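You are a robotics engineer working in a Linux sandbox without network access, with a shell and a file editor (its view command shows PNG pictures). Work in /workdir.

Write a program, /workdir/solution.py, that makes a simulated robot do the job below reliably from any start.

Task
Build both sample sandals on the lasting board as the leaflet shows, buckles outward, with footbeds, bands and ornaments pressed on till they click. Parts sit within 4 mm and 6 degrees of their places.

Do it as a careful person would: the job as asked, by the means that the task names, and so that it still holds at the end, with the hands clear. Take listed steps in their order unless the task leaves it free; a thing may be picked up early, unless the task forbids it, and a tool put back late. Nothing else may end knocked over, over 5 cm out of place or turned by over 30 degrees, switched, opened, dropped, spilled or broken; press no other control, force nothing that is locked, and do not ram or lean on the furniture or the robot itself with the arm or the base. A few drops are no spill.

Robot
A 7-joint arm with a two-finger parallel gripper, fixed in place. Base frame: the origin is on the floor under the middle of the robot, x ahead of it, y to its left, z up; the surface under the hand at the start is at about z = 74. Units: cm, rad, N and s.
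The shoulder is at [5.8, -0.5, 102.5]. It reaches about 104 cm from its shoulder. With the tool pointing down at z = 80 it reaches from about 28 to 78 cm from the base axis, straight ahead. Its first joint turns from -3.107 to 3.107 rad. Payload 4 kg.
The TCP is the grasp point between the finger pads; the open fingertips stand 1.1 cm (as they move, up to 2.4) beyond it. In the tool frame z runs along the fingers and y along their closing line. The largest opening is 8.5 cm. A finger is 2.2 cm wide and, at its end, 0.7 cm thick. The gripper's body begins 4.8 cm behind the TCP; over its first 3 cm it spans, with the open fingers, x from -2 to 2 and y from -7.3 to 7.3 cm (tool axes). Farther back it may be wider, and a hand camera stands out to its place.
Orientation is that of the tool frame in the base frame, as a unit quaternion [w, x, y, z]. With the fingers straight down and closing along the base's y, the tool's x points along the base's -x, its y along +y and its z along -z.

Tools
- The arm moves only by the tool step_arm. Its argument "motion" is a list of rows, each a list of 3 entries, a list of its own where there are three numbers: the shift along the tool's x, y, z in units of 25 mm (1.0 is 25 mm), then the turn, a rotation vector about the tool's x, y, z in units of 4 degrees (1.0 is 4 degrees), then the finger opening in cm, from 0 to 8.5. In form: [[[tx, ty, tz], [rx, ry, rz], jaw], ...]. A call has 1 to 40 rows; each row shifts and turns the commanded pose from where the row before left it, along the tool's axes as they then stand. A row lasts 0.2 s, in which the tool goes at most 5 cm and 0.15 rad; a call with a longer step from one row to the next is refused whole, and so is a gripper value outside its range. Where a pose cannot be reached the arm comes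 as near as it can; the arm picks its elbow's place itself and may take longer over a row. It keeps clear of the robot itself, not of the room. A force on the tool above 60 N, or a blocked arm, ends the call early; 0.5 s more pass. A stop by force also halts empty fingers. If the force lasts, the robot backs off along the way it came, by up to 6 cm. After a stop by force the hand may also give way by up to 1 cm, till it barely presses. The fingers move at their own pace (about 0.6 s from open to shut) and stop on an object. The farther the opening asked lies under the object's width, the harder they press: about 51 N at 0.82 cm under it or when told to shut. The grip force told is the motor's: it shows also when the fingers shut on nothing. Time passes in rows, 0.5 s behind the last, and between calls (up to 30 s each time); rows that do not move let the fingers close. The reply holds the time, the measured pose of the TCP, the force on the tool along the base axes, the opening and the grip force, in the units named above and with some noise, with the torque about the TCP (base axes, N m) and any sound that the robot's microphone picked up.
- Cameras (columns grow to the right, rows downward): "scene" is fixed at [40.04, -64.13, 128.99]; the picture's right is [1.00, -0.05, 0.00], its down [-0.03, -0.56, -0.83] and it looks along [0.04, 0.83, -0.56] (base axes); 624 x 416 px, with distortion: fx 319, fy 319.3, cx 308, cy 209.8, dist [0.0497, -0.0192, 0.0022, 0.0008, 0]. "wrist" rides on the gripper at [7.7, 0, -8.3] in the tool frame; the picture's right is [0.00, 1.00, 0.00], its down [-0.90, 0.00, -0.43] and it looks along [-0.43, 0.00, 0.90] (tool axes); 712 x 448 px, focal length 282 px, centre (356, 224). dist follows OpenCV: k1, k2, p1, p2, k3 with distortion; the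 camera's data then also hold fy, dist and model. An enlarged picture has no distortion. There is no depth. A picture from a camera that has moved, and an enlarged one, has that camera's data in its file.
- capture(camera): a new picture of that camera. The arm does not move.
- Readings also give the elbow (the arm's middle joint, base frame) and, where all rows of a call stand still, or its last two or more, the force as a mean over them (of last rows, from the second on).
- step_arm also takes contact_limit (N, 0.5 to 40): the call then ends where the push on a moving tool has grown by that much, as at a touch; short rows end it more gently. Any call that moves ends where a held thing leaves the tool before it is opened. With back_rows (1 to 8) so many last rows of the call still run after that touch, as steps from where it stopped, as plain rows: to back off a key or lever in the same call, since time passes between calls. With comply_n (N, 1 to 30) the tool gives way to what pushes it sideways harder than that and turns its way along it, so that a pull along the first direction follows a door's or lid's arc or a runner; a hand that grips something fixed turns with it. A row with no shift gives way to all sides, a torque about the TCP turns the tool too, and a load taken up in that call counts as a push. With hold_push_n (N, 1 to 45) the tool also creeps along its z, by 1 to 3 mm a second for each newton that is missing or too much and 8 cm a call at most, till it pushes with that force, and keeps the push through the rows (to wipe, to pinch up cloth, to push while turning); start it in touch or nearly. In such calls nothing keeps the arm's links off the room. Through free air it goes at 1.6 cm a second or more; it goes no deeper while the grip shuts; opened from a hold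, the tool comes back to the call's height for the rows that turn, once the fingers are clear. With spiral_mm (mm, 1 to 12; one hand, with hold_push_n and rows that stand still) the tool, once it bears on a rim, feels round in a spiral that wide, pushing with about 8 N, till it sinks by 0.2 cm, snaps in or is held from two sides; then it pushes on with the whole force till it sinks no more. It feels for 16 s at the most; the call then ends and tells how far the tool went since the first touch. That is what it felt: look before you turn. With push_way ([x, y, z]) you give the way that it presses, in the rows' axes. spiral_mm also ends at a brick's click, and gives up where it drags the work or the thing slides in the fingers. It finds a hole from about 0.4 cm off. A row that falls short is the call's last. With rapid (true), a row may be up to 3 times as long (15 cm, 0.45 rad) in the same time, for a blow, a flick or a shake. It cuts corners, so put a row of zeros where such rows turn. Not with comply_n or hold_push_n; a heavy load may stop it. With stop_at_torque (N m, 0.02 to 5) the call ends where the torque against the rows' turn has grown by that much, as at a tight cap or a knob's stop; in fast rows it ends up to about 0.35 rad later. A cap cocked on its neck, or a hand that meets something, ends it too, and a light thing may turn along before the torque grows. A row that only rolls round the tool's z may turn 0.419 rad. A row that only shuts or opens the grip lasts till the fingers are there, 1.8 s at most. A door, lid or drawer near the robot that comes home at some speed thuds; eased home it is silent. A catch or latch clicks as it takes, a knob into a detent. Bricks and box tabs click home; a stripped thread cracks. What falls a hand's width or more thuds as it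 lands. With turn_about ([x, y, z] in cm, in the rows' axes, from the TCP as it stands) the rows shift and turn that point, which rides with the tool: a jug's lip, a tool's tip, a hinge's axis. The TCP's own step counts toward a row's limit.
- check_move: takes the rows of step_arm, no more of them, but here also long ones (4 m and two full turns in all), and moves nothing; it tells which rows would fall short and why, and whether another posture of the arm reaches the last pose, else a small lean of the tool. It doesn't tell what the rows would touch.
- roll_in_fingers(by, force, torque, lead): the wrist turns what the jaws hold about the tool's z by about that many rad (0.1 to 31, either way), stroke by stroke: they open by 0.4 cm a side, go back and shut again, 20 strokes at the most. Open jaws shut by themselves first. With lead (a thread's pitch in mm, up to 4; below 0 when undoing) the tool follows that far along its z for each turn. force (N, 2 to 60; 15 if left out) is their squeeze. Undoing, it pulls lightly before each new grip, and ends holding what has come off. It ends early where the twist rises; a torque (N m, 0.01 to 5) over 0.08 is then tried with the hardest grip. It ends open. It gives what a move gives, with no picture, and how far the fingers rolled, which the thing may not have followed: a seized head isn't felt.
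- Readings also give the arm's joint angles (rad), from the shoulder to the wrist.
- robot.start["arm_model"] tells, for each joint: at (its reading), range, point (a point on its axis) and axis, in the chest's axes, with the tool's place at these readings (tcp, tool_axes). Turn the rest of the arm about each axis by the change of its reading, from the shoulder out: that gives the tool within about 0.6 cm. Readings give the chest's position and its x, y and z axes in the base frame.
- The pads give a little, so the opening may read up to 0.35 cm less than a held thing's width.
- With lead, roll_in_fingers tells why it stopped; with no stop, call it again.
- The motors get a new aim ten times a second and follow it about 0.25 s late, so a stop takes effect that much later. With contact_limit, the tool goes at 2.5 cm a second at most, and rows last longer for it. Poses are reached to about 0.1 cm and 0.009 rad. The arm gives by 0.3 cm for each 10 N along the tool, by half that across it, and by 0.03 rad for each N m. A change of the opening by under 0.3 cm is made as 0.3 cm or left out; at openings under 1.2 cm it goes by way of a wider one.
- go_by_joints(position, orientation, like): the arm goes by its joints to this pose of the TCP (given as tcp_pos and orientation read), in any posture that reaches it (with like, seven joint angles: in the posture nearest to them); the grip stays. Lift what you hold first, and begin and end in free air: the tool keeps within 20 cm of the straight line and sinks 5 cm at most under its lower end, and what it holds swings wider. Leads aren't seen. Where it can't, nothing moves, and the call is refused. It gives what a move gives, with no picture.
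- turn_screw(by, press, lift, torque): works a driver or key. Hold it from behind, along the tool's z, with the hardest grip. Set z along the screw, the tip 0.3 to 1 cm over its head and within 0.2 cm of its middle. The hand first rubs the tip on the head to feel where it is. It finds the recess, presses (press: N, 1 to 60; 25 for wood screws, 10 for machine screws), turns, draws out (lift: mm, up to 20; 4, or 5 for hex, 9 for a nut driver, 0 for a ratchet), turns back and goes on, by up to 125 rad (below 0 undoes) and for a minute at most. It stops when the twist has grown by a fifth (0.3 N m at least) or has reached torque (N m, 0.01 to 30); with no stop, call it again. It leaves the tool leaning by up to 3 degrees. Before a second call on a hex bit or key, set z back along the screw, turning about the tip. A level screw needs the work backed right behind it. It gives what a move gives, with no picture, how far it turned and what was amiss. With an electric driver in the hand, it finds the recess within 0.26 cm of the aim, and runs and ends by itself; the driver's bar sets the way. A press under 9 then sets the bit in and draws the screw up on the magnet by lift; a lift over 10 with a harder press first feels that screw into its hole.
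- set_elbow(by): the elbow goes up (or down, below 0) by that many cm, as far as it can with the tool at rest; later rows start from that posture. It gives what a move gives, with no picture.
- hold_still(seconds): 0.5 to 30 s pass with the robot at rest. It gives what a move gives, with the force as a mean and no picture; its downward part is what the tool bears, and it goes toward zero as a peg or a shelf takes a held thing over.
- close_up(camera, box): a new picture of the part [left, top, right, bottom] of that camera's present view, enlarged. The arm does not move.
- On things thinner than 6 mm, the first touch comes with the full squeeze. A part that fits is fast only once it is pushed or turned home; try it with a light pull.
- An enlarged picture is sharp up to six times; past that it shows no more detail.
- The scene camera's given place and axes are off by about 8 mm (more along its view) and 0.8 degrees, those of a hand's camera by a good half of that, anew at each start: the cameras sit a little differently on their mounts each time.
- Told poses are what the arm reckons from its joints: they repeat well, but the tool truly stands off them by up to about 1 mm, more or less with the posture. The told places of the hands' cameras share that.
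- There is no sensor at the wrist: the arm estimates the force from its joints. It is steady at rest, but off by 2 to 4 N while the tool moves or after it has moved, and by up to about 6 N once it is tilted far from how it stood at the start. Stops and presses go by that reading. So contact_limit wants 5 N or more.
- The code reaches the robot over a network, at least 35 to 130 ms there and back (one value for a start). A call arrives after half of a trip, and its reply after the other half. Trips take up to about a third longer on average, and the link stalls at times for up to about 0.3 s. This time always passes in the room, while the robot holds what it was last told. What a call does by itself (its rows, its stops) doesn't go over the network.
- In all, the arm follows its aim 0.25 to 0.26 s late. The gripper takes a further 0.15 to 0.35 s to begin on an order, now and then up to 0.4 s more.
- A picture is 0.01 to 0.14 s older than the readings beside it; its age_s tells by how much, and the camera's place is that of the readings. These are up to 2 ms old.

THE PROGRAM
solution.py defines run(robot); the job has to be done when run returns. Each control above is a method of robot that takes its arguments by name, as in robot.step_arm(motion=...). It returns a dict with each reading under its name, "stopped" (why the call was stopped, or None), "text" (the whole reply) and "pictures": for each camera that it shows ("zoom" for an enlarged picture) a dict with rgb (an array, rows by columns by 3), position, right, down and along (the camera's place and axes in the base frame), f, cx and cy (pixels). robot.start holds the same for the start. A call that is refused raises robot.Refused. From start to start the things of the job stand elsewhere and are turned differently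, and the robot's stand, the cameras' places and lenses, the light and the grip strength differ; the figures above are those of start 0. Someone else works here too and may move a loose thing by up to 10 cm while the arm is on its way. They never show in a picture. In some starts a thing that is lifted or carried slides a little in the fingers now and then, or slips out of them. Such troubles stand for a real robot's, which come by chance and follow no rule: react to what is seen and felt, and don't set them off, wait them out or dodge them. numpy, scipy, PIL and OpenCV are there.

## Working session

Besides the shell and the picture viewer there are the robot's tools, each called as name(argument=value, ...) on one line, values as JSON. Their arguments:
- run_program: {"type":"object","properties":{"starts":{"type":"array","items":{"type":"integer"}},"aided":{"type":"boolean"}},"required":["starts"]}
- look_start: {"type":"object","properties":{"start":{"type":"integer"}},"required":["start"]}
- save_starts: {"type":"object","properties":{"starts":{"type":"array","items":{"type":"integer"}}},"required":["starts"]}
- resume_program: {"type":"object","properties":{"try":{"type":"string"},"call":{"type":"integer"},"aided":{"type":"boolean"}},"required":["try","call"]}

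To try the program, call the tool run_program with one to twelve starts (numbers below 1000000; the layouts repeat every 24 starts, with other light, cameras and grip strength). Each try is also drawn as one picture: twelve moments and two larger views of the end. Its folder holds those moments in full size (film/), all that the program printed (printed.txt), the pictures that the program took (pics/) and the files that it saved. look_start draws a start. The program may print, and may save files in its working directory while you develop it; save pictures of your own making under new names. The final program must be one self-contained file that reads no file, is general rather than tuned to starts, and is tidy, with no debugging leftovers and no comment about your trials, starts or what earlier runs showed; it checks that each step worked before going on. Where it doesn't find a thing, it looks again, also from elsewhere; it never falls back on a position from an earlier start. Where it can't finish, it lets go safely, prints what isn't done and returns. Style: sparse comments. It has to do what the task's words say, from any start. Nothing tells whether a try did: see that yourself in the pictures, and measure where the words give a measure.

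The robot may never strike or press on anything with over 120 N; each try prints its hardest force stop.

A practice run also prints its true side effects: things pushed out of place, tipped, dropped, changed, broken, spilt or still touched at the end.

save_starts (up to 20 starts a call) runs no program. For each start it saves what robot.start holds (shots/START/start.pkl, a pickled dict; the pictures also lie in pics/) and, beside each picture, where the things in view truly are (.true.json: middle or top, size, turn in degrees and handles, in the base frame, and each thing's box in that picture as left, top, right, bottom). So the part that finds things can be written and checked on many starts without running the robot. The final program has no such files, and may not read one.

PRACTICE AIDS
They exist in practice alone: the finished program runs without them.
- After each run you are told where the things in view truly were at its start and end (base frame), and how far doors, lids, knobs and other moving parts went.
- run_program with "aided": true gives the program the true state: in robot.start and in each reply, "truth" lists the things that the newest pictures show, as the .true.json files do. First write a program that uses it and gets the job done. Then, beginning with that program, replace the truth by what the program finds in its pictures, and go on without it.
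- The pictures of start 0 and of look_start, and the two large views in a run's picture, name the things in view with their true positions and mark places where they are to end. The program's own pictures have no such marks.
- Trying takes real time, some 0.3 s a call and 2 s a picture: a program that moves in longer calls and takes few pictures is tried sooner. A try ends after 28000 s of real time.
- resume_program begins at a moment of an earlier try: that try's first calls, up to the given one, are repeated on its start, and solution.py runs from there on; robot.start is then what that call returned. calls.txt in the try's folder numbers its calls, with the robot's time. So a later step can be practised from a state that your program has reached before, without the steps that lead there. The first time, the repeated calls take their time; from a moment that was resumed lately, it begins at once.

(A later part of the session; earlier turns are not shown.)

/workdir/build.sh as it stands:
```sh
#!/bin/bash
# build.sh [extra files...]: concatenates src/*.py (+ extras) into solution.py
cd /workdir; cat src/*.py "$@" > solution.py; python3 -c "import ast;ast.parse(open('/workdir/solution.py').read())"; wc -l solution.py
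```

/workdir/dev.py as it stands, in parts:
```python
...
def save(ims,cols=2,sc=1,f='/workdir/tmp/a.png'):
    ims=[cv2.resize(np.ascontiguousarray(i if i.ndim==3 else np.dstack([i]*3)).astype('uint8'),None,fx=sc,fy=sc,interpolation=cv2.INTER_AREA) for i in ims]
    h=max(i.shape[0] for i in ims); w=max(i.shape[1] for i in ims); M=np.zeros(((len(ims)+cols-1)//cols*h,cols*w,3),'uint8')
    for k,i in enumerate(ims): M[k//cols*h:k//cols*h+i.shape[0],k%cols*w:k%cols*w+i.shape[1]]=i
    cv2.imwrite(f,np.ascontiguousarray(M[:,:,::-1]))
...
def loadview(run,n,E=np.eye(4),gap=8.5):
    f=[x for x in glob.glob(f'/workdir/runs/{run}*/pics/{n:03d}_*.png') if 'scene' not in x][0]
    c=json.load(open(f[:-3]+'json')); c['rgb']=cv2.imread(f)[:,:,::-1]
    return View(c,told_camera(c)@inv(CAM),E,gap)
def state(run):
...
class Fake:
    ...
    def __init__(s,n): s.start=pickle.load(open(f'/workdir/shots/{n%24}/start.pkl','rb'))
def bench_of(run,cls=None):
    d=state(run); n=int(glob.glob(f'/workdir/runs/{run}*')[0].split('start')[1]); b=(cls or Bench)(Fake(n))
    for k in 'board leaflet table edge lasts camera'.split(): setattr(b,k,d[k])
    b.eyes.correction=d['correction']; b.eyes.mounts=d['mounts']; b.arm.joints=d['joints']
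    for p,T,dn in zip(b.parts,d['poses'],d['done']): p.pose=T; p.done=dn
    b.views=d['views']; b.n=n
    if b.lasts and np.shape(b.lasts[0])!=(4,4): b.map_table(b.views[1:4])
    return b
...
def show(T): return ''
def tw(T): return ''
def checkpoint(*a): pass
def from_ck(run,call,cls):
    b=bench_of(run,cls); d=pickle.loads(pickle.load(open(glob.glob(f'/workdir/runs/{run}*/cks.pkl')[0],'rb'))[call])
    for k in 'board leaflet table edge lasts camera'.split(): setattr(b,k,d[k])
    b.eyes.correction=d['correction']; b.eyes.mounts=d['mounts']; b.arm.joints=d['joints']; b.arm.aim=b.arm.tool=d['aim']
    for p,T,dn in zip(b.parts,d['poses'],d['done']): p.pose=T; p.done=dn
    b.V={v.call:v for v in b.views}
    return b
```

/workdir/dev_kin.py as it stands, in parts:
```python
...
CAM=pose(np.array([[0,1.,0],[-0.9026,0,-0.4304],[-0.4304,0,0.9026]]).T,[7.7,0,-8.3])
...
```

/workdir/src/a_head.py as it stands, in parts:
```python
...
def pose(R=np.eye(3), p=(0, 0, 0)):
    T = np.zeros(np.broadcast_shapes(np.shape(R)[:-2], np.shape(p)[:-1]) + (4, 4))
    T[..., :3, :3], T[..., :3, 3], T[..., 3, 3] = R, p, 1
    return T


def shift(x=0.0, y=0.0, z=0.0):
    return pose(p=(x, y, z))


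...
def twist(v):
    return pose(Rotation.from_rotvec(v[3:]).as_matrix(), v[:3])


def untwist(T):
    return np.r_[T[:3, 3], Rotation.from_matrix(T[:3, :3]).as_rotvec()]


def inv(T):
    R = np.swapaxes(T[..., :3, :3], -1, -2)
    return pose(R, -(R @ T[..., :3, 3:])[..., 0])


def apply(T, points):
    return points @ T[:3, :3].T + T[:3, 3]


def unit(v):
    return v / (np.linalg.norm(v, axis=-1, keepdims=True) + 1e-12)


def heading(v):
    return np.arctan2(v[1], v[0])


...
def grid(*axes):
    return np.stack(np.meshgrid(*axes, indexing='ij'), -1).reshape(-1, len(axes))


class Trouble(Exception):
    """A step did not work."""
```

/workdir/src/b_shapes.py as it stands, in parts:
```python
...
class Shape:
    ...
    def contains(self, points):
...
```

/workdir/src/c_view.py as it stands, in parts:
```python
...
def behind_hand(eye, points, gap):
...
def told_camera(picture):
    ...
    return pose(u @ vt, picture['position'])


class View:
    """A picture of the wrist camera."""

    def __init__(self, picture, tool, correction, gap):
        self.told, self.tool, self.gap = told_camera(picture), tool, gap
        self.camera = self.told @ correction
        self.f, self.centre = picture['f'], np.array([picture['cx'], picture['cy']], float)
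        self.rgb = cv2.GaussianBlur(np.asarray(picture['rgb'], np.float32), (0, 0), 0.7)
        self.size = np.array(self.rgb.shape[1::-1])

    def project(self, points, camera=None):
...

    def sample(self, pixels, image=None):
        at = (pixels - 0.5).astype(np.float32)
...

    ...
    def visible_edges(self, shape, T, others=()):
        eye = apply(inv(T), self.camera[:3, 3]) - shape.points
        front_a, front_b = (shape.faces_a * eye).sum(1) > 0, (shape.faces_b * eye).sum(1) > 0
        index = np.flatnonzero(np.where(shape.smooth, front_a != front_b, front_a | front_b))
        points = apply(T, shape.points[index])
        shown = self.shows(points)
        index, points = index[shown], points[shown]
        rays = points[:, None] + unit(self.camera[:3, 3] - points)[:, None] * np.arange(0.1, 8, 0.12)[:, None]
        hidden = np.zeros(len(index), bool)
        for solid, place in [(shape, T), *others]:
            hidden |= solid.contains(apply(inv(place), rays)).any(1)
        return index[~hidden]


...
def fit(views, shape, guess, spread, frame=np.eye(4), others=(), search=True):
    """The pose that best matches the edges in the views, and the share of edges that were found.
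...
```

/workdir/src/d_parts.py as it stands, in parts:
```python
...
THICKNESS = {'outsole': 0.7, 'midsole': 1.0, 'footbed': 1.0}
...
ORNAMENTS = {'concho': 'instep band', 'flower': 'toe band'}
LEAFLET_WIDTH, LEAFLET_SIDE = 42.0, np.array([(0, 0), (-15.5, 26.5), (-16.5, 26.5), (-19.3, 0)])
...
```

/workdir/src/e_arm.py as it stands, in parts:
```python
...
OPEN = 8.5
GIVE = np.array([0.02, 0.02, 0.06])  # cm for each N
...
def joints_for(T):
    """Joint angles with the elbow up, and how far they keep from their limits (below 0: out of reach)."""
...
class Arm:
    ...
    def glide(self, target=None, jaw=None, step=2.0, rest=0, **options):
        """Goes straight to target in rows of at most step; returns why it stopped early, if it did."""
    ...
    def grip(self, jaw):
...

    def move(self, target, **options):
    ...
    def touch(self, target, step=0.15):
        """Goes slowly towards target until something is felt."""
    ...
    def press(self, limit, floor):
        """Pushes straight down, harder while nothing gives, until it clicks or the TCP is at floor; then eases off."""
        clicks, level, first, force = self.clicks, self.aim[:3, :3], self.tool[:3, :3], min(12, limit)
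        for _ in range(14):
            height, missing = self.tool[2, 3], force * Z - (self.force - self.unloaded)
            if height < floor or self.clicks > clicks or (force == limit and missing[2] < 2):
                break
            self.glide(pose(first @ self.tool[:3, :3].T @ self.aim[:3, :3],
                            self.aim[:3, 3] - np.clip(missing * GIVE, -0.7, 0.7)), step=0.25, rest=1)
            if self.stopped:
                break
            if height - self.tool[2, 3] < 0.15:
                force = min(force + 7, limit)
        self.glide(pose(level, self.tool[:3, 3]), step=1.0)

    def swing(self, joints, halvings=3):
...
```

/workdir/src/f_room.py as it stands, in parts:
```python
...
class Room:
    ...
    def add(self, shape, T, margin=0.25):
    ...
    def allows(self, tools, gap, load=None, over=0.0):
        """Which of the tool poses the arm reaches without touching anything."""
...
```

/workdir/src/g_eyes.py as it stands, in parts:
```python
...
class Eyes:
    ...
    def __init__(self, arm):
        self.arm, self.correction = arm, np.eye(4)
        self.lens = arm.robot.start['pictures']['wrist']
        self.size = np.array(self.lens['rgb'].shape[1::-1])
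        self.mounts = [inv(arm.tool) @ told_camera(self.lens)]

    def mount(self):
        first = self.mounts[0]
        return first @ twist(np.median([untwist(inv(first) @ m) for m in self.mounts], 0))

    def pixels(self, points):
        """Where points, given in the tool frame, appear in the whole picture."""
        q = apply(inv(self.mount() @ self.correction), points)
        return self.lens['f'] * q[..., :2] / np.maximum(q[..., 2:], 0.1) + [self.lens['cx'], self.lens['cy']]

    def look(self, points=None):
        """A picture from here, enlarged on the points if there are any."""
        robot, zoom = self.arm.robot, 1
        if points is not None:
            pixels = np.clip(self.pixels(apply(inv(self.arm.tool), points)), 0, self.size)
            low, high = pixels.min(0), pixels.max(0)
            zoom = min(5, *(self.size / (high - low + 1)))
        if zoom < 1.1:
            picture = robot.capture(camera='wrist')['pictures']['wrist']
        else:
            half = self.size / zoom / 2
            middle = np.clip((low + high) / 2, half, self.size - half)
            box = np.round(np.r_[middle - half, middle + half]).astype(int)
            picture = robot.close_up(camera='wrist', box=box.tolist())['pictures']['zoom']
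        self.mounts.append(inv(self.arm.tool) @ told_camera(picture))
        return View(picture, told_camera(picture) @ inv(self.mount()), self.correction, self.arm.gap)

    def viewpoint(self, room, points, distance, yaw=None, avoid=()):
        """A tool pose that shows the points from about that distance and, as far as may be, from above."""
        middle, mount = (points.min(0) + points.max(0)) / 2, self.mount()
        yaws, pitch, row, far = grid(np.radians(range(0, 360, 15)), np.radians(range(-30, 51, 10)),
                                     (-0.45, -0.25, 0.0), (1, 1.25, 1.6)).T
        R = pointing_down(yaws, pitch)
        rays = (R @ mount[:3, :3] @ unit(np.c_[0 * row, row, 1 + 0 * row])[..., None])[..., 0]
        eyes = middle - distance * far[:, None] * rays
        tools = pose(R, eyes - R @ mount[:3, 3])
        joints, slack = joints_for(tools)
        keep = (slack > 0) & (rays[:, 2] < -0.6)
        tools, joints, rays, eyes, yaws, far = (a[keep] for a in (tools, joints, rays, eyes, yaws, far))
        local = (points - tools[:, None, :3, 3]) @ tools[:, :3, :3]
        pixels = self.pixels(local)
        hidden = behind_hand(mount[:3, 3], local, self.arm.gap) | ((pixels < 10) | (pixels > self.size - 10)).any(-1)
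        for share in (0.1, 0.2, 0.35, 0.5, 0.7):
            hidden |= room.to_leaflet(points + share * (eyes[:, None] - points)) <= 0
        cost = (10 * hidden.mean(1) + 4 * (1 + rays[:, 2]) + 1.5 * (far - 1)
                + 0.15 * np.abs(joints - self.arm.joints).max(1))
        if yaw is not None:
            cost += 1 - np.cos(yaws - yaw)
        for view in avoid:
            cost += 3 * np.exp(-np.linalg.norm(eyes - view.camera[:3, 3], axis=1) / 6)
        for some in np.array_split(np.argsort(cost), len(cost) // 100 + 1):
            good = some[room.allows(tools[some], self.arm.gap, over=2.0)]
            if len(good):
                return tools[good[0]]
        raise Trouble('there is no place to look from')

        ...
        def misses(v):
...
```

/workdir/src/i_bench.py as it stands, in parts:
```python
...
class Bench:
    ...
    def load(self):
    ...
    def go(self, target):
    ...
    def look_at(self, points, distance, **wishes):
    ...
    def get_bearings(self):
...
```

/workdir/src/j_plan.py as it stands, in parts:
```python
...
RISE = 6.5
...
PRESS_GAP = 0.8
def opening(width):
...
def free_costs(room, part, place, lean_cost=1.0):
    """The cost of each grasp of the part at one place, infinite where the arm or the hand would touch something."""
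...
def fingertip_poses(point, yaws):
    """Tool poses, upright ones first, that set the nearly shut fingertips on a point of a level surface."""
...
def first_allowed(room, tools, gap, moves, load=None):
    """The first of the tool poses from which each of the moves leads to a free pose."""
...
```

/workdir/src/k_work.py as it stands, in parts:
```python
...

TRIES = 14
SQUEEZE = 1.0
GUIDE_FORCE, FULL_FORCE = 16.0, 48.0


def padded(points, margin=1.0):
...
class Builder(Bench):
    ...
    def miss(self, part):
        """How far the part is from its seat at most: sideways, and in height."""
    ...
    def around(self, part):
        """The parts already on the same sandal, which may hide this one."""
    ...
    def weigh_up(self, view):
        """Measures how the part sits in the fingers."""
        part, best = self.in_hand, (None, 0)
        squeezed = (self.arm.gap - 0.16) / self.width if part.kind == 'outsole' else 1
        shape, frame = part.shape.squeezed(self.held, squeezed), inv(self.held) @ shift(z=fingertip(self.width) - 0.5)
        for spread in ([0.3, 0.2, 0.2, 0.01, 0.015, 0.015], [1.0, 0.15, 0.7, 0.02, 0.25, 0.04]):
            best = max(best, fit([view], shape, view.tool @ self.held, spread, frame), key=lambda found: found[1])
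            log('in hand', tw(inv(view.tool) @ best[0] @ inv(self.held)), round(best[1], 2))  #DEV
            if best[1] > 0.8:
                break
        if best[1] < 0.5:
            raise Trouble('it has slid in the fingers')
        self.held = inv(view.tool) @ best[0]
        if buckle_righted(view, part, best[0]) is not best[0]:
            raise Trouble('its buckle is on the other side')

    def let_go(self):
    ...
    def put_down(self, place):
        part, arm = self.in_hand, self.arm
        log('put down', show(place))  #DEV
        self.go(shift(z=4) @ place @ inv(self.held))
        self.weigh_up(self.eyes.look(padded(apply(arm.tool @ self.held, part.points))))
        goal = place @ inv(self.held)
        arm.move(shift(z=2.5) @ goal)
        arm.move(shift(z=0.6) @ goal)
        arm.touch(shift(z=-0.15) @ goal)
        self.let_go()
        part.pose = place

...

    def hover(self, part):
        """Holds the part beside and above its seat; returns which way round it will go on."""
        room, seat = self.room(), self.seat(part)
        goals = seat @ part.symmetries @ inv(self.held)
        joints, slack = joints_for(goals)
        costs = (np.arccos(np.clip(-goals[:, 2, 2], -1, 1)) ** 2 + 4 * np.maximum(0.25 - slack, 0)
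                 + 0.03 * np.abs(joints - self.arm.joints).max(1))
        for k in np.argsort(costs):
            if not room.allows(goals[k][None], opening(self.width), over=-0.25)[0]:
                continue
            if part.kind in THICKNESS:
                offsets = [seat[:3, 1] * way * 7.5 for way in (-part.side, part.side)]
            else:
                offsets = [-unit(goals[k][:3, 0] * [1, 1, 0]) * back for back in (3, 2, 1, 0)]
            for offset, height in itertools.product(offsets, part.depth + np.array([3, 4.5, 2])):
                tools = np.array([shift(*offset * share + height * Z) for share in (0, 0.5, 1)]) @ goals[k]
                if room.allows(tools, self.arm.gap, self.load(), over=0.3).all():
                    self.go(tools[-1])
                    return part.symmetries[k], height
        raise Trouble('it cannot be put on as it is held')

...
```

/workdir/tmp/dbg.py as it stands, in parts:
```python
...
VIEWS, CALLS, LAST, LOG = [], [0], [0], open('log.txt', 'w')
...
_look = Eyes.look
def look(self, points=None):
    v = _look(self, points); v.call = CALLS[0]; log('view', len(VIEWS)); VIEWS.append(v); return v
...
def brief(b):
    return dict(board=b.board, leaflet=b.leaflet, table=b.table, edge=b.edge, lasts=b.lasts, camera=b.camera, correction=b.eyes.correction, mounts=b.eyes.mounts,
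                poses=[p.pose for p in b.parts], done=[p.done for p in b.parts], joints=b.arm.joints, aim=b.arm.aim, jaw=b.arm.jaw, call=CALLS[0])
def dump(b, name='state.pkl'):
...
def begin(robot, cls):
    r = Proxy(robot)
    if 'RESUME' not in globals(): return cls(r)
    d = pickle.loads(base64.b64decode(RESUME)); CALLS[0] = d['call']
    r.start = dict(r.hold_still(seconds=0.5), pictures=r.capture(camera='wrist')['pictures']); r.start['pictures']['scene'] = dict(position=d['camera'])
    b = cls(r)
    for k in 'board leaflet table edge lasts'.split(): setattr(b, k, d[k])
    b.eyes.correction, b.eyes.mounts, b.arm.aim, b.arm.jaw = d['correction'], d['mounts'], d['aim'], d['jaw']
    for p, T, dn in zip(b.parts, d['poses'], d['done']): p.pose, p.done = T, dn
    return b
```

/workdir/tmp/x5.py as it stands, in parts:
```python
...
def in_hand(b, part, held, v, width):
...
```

View /workdir/tmp/a.png

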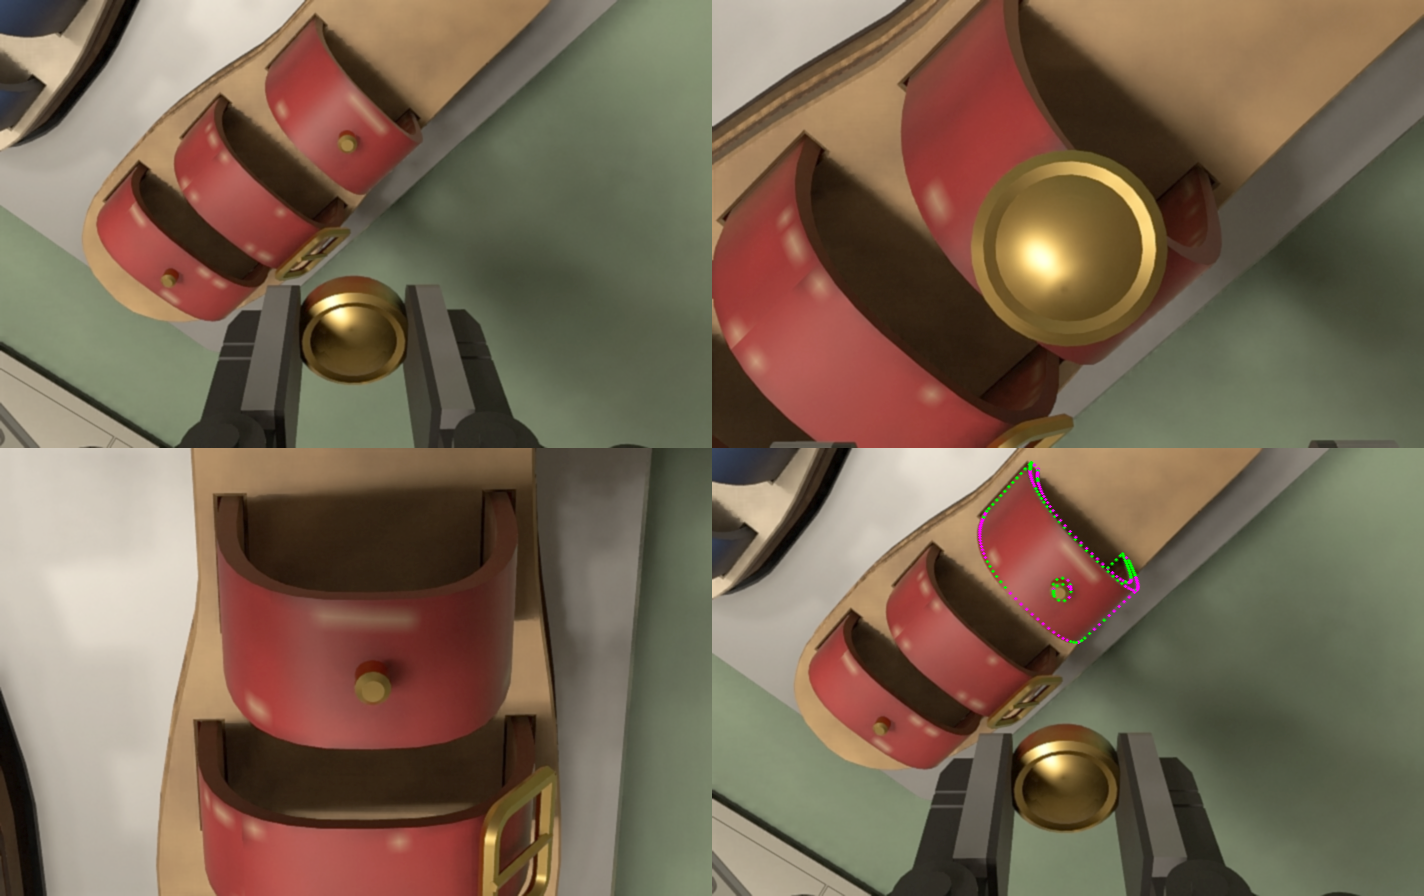

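```bash
cd /workdir && python3 - <<'EOF'
import json,glob,collections
c=collections.Counter()
for n in range(24):
    names=set()
    for cam in ('scene','wrist'):
        for t in json.load(open(f'shots/{n}/pics/000_{cam}.true.json'))['things']: names.add(t['name'])
    c.update(names)
print(c)
print(json.load(open('shots/1/pics/000_scene.true.json'))['things'][0], json.load(open('shots/1/pics/000_scene.true.json')).keys())
EOF
cat > tmp/m2.py <<'EOF'
exec(open('/workdir/dev.py').read())
ims=[]
for r in ('023_start1','023_start2','023_start3','023_start4'):
    b=bench_of(r); v=b.views[1]
    run,rise=LEAFLET_SIDE[1]
    g=grid(np.linspace(1,0,430),np.linspace(-21,21,700)); P=apply(b.leaflet,np.c_[g[:,0]*run,g[:,1],g[:,0]*rise]).reshape(430,700,3)
    ims.append(v.sample(v.project(P)))
save(ims,2)
EOF
python3 tmp/m2.py
```

```text
Counter({'instep band': 24, 'left outsole': 24, 'left footbed': 24, 'concho ornament': 24, 'toe band': 24, 'right midsole': 24, 'left midsole': 24, 'flower ornament': 24, 'buckle band': 24, 'right footbed': 24, 'right outsole': 24, 'leaflet': 3})
{'name': 'left outsole', 'centre': [68.3, -4.7, 75.1], 'size': [7.5, 21.8, 2.2], 'yaw': 91.0, 'tilt': 0, 'foot_top_z': [74.0, 76.2], 'box': [266, 75, 323, 106]} dict_keys(['time_s', 'things'])
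```

View /workdir/tmp/a.png

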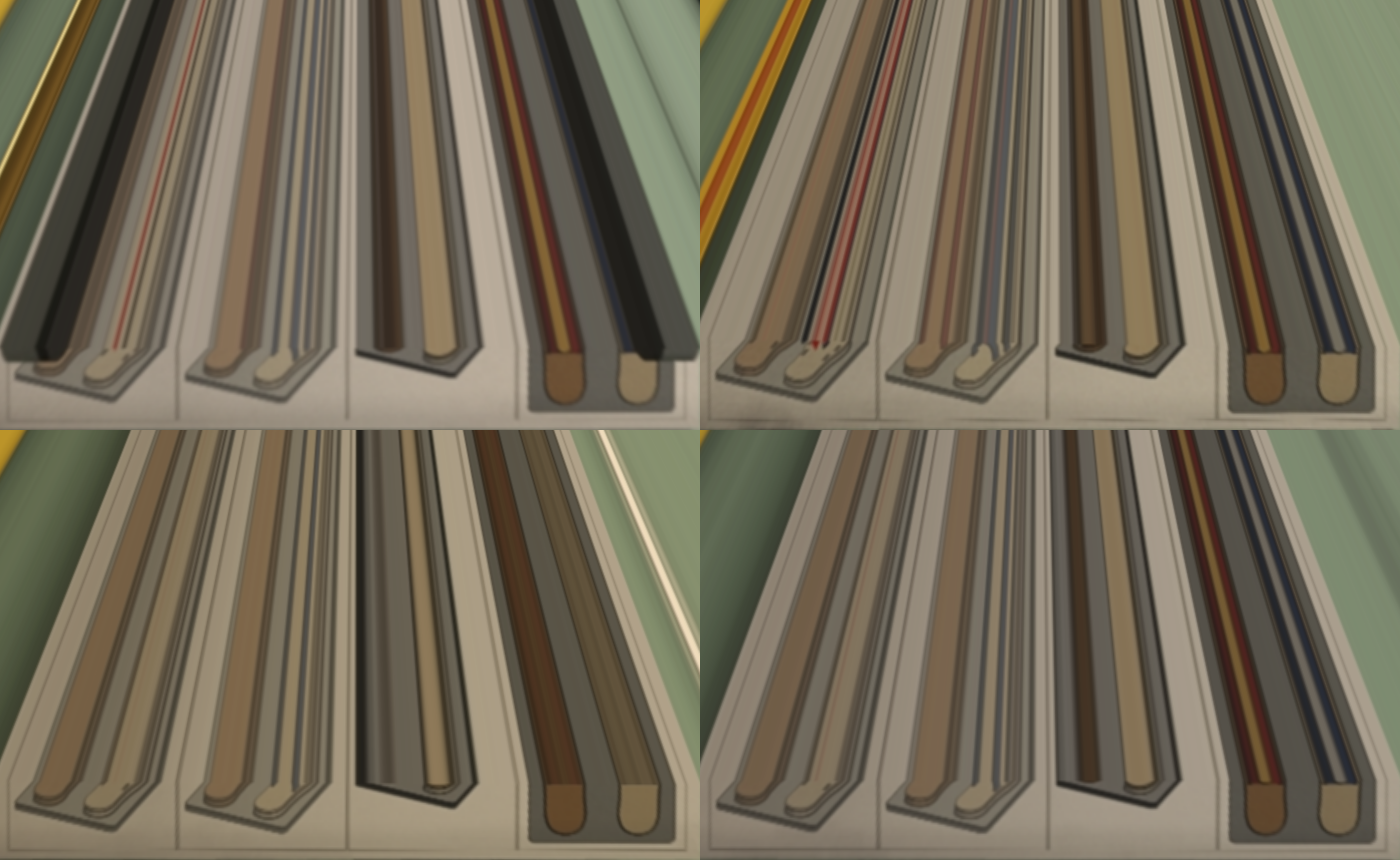

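```bash
cd /workdir && cp -r src tmp/src_ctx4 && python3 - <<'EOF'
import re
def sub(f,a,b,n=1):
    s=open(f).read(); assert s.count(a)>=1,(f,a); assert n is None or s.count(a)==n,(f,a,s.count(a)); open(f,'w').write(s.replace(a,b))
# --- camera consistent with the arm's readings
sub('src/c_view.py','''    def __init__(self, picture, tool, correction, gap):
        self.told, self.tool, self.gap = told_camera(picture), tool, gap
        self.camera = self.told @ correction
''','''    def __init__(self, picture, tool, mount, correction, gap):
        self.told, self.tool, self.gap = tool @ mount, tool, gap
        self.camera = self.told @ correction
''')
sub('src/c_view.py',"np.arange(0.1, 8, 0.12)[:, None]","np.r_[0.1:8:0.12, 8:14:0.2][:, None]")
sub('src/g_eyes.py','''        self.mounts = [inv(arm.tool) @ told_camera(self.lens)]

    def mount(self):
        first = self.mounts[0]
        return first @ twist(np.median([untwist(inv(first) @ m) for m in self.mounts], 0))
''','''        self.mount = inv(arm.tool) @ told_camera(self.lens)
''')
sub('src/g_eyes.py','inv(self.mount() @ self.correction)','inv(self.mount @ self.correction)')
sub('src/g_eyes.py','''            picture = robot.capture(camera='wrist')['pictures']['wrist']
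''','''            reply = robot.capture(camera='wrist')
''')
sub('src/g_eyes.py','''            picture = robot.close_up(camera='wrist', box=box.tolist())['pictures']['zoom']
        self.mounts.append(inv(self.arm.tool) @ told_camera(picture))
        return View(picture, told_camera(picture) @ inv(self.mount()), self.correction, self.arm.gap)
''','''            reply = robot.close_up(camera='wrist', box=box.tolist())
        log('keys', list(reply), reply.get('tcp_pos'), self.arm.tool[:3, 3])  #DEV
        picture = reply['pictures']['wrist' if zoom < 1.1 else 'zoom']
        # The arm steers by its own reading of the TCP, but the picture tells its axes more finely.
        tool = pose((told_camera(picture) @ inv(self.mount))[:3, :3], self.arm.tool[:3, 3])
        return View(picture, tool, self.mount, self.correction, self.arm.gap)
''')
sub('src/g_eyes.py','/ 2, self.mount()','/ 2, self.mount')
# --- press
sub('src/e_arm.py','''        """Pushes straight down, harder while nothing gives, until it clicks or the TCP is at floor; then eases off."""
        clicks, level, first, force = self.clicks, self.aim[:3, :3], self.tool[:3, :3], min(12, limit)
        for _ in range(14):
            height, missing = self.tool[2, 3], force * Z - (self.force - self.unloaded)
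            if height < floor or self.clicks > clicks or (force == limit and missing[2] < 2):
                break
            self.glide(pose(first @ self.tool[:3, :3].T @ self.aim[:3, :3],
                            self.aim[:3, 3] - np.clip(missing * GIVE, -0.7, 0.7)), step=0.25, rest=1)
            if self.stopped:
                break
            if height - self.tool[2, 3] < 0.15:
                force = min(force + 7, limit)
        self.glide(pose(level, self.tool[:3, 3]), step=1.0)
''','''        """Pushes straight down, harder while nothing gives, until it clicks, reaches floor or slides off.

        Then it eases off and returns the force that it came to.
        """
        clicks, level, first, force = self.clicks, self.aim[:3, :3], self.tool, min(12, limit)
        for _ in range(14):
            height, missing = self.tool[2, 3], force * Z - (self.force - self.unloaded)
            if (height < floor or self.clicks > clicks or (force == limit and missing[2] < 2)
                    or np.linalg.norm((self.tool - first)[:2, 3]) > 0.35):
                break
            if self.glide(pose(first[:3, :3] @ self.tool[:3, :3].T @ self.aim[:3, :3],
                               self.aim[:3, 3] - np.clip(missing * GIVE, -0.7, 0.7)), step=0.25, rest=1):
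                break
            if height - self.tool[2, 3] < 0.15:
                force = min(force + 7, limit)
        reached = (self.force - self.unloaded)[2]
        self.glide(pose(level, self.tool[:3, 3]), step=1.0)
        return reached
''')
sub('tmp/dbg.py',"mounts=b.eyes.mounts,","mount=b.eyes.mount,")
sub('tmp/dbg.py',"b.eyes.correction, b.eyes.mounts, b.arm.aim, b.arm.jaw = d['correction'], d['mounts'],","b.eyes.correction, b.eyes.mount, b.arm.aim, b.arm.jaw = d['correction'], d['mount'],")
sub('dev.py',"b.eyes.mounts=d['mounts'];","b.eyes.mount=d['mount'] if 'mount' in d else d['mounts'][0];",2)
sub('dev.py',"return View(c,told_camera(c)@inv(CAM),E,gap)","return View(c,told_camera(c)@inv(CAM),CAM,E,gap)")
EOF
python3 - <<'EOF'
s=open('/workdir/src/k_work.py').read()
a=s.index('    def hover(self, part):'); 
new='''    def hidden_share(self, tool, points):
        """How many of the points the hand and its load would hide from the camera."""
        eye, local = self.eyes.mount[:3, 3], apply(inv(tool), points)
        rays = local[:, None] + np.linspace(0, 1, 100)[:, None] * (eye - local)[:, None]
        return np.mean(self.eyes.misses(local) | self.in_hand.shape.contains(apply(inv(self.held), rays)).any(1))

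    def hover(self, part):
        """Holds the part above its seat so that the camera sees both; returns which way round it will go on."""
        room, seat = self.room(), self.seat(part)
        goals = seat @ part.symmetries @ inv(self.held)
        feet = apply(seat, part.points[part.points[:, 2] < 0.01]) + part.depth * Z
        joints, slack = joints_for(goals)
        costs = (np.arccos(np.clip(-goals[:, 2, 2], -1, 1)) ** 2 + 4 * np.maximum(0.25 - slack, 0)
                 + 0.03 * np.abs(joints - self.arm.joints).max(1))
        for k in np.argsort(costs):
            if not room.allows(goals[k][None], opening(self.width), over=-0.25)[0]:
                continue
            heights, ahead = part.depth + np.array([3, 4.5, 2]), unit(goals[k][:3, 0] * [1, 1, 0])
            if part.kind in THICKNESS:
                offsets = [seat[:3, 1] * way * 7.5 + up * Z for way in (-part.side, part.side) for up in heights]
            else:
                offsets = [across * np.cross(Z, ahead) - back * ahead + up * Z
                           for across, back, up in grid((0, 2.5, -2.5), (3, 2, 4.5, 1, 0, -2), heights)]
                offsets.sort(key=lambda offset: self.hidden_share(shift(*offset) @ goals[k], feet) // 0.26)
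            for offset in offsets:
                tools = pose(p=offset * grid((0, 0.5, 1), (0,), (1,))[:, [0, 0, 2]]) @ goals[k]
                if room.allows(tools, self.arm.gap, self.load(), over=0.3).all():
                    log('hover', (offset @ goals[k][:3, :3]).round(1))  #DEV
                    self.go(tools[-1])
                    return part.symmetries[k], offset[2]
        raise Trouble('it cannot be put on as it is held')

    def sight_base(self, part, view):
        """Measures the base in the same picture as the held part, so that the camera's errors cancel."""
        base = part.base if part.base and part.base.base else None
        shape, expected = (base.shape, base.pose) if base else (self.board_shape, self.board)
        others = [(part.shape, view.tool @ self.held), *self.around(base)]
        place, share = fit([view], shape, expected, [0.5, 0.5, 0.15, 0.005, 0.005, 0.02], shift(*shape.points.mean(0)), others)
        log('base', show(expected), tw(inv(expected) @ place), round(share, 2))  #DEV
        if share < 0.45:
            raise Trouble('its base is not where it was')
        for other in self.parts:
            if other.done and (base is None or other.side == part.side):
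                other.pose = place @ inv(expected) @ other.pose
        if base is None:
            self.board = place

    def push_on(self, part, goal):
        """Lowers the held part onto its seat and presses; tells whether it has gone in far enough to be let go."""
        arm, clicks, home = self.arm, self.arm.clicks, goal[2, 3]
        entered = home + (0.17 if part.kind in ORNAMENTS else 0.35)
        arm.move(shift(z=part.depth + 0.4) @ goal, rest=1)
        log('off goal', tw(inv(shift(z=part.depth + 0.4) @ goal) @ arm.tool))  #DEV
        arm.touch(shift(z=-0.2) @ goal)
        log('touched', (arm.tool - goal)[:3, 3].round(2))  #DEV
        if part.base and arm.clicks == clicks and arm.tool[2, 3] > entered - 0.05:
            arm.press(GUIDE_FORCE, home + 0.12)
            log('guided', (arm.tool - goal)[:3, 3].round(2))  #DEV
        went_in = arm.tool[2, 3] < entered
        if went_in and part.clicks and arm.clicks == clicks:
            force = arm.press(FULL_FORCE, home - 0.3)
            log('pressed', (arm.tool - goal)[:3, 3].round(2), force.round())  #DEV
            # An ornament that gives way to a light push has only tipped in the fingers.
            went_in = force > 1.6 * GUIDE_FORCE or part.kind not in ORNAMENTS
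        part.clicked, part.presses = arm.clicks > clicks, 0
        return went_in or part.clicked

    def mount(self, part):
        arm = self.arm
        for nudge in NUDGES:
            turned, height = self.hover(part)
            view = self.eyes.look(padded(np.vstack([apply(T, part.points) for T in (arm.tool @ self.held, self.seat(part))]), 1.5))
            self.weigh_up(view)
            self.sight_base(part, view)
            goal = self.seat(part) @ shift(*nudge) @ turned @ inv(self.held)
            if not self.room().allows(goal[None], opening(self.width), over=-0.25)[0]:
                continue
            arm.move(shift(z=height) @ goal)
            if self.push_on(part, goal):
                self.let_go()
                part.pose = self.seat(part) @ turned
                return self.inspect(part)
            arm.move(shift(z=height) @ goal, step=0.6)
        raise Trouble('it does not go in')

    def inspect(self, part):
        """Measures a part that has just been put on."""
        view = self.eyes.look(padded(apply(part.pose, part.points)))
        expected, others, best = part.pose, self.around(part), (None, 0)
        frame, rise = shift(*part.shape.points.mean(0)), 0.05 if part.clicked else 0.2
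        for play, angle, search in ((0.1, 0.01, False), (0.5, 0.05, True)):
            found = fit([view], part.shape, expected, [play, play, rise, 0.01, 0.01, angle], frame, others, search)
            best = max(best, found, key=lambda other: other[1])
            log('inspect', tw(inv(self.seat(part)) @ best[0]), round(best[1], 2))  #DEV
            if best[1] > 0.75:
                break
        part.pose = best[0] if best[1] > 0.55 else expected if part.clicked else None
        if part.pose is None:
            raise Trouble('it is not on its seat')
        sideways, height = self.miss(part)
        log('miss', round(sideways, 2), round(height, 2), part.clicked)  #DEV
        part.done = part.clicked or (not part.clicks and sideways < 0.35 and height < 0.3)

    def press_home(self, part):
        """Presses on top of a part that sits on its seat."""
        arm, clicks = self.arm, self.arm.clicks
        point, along = apply(part.pose, part.top), heading(self.seat(part)[:, 0])
        tool = first_allowed(self.room(part), fingertip_poses(point, [along, along + np.pi]), PRESS_GAP, [0 * Z, RISE * Z])
        if tool is None:
            raise Trouble('its top cannot be reached')
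        arm.grip(PRESS_GAP)
        self.go(shift(z=3) @ tool)
        arm.move(shift(z=1.5) @ tool, rest=1)
        arm.touch(shift(z=-0.5) @ tool)
        if arm.clicks == clicks:
            arm.press(FULL_FORCE + 3 * part.presses if part.clicks else GUIDE_FORCE, tool[2, 3] - 1.5)
        part.presses += 1
        part.clicked = arm.clicks > clicks
        if part.clicked:
            part.pose = shift(z=(self.seat(part) - part.pose)[2, 3]) @ part.pose
        arm.move(shift(z=RISE) @ tool)
        arm.grip(OPEN)
        self.inspect(part)
'''
s=s[:a]+new
s=s.replace("GUIDE_FORCE, FULL_FORCE = 16.0, 48.0\n","GUIDE_FORCE, FULL_FORCE = 16.0, 48.0\nNUDGES = (0, 0), (0, 0), (0, 0.11), (0, -0.11), (0.13, 0), (-0.13, 0)\n")
s=s.replace("([0.3, 0.2, 0.2, 0.01, 0.015, 0.015], [1.0, 0.15, 0.7, 0.02, 0.25, 0.04])","([0.3, 0.2, 0.2, 0.02, 0.03, 0.025], [1.0, 0.15, 0.7, 0.03, 0.25, 0.04])")
s=s.replace('''        arm.move(shift(z=2.5) @ goal)
        arm.move(shift(z=0.6) @ goal)
        arm.touch(shift(z=-0.15) @ goal)
        self.let_go()
''','''        arm.move(shift(z=3) @ goal)
        arm.touch(shift(z=0.6) @ goal, step=0.4)
        if arm.stopped:
            raise Trouble('something lies where it was to be put down')
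        arm.touch(shift(z=-0.15) @ goal)
        self.let_go()
''')
open('/workdir/src/k_work.py','w').write(s)
s=open('/workdir/src/g_eyes.py').read()
s=s.replace('''    def look(self, points=None):''','''    def misses(self, points):
        """Which points, given in the tool frame, are out of the picture or behind the hand."""
        pixels = self.pixels(points)
        return behind_hand(self.mount[:3, 3], points, self.arm.gap) | ((pixels < 10) | (pixels > self.size - 10)).any(-1)

    def look(self, points=None):''')
s=s.replace('''        local = (points - tools[:, None, :3, 3]) @ tools[:, :3, :3]
        pixels = self.pixels(local)
        hidden = behind_hand(mount[:3, 3], local, self.arm.gap) | ((pixels < 10) | (pixels > self.size - 10)).any(-1)
''','''        hidden = self.misses((points - tools[:, None, :3, 3]) @ tools[:, :3, :3])
''')
open('/workdir/src/g_eyes.py','w').write(s)
EOF
cat > tmp/x7.py <<'EOF'
def run(robot):
    t = _time.time(); b = begin(robot, Builder)
    try:
        if b.edge is None:
            b.get_bearings()
            run_, rise = LEAFLET_SIDE[1]; g = grid(np.linspace(0.03, 0.5, 4), np.linspace(8, 20, 4))
            with contextlib.suppress(Trouble): b.look_at(apply(b.leaflet, np.c_[g[:, 0] * run_ + 0.3, g[:, 1], g[:, 0] * rise + 0.3]), 35); log('LEAFLET', len(VIEWS) - 1)
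            checkpoint(b, 'survey')
        for part in b.parts:
            if not part.done: b.add(part)
        print('ALL DONE')
    except Trouble as e: print('GAVE UP', e)
    finally: dump(b); print(len(VIEWS), 'views', CALLS, round(_time.time() - t), 's cpu', round(_time.process_time()))
EOF
sed -i 's/^TRIES = 14/TRIES = 10/' src/k_work.py
cat > tmp/m3.py <<'EOF'
exec(open('/workdir/dev.py').read())
def log(*a): print(*a)
b=from_ck('023_start2',172,Builder) if 0 else from_ck('023_start2',165,Builder)
b.go=lambda T: print('go',T[:3,3])
for k in (6,8,10):
  p=b.parts[k]
  final=free_costs(b.room(p),p,b.seat(p),2.0)
  for g in np.flatnonzero(np.isfinite(final))[::12]:
    b.in_hand=p; b.held=inv(p.grasps[g]); b.width=p.widths[g]; b.arm.gap=b.width
    G=p.grasps[g]; t=time.time()
    print(p.name,g,'camz',G[2,0].round(2),end=' ')
    try: b.hover(p)
    except Trouble as e: print(e)
print(time.time()-t)
EOF
python3 tmp/m3.py | grep -v '^go' | head -40
```

```text
left instep band 65 camz -0.31 hover [-4.  -0.  -2.5]
left instep band 80 camz -0.24 hover [-3.8  0.  -2.8]
left instep band 92 camz -0.5 hover [-4.4 -0.  -1.6]
left instep band 115 camz 0.81 hover [ 2.9  0.  -2.1]
left buckle band 59 camz -0.44 hover [-4.3  0.  -1.9]
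left buckle band 77 camz 0.1 hover [-2.6  0.  -3.9]
left buckle band 89 camz 0.44 hover [-1.1  0.  -4.6]
left toe band 55 camz -0.5 hover [-4.4  0.  -1.6]
left toe band 74 camz -0.03 hover [-3.1  0.  -3.5]
left toe band 86 camz -0.44 hover [-4.3  0.  -1.9]
0.025743961334228516
```

```bash
cd /workdir && ./build.sh tmp/dbg.py tmp/x7.py
```

```text
1829 solution.py
```

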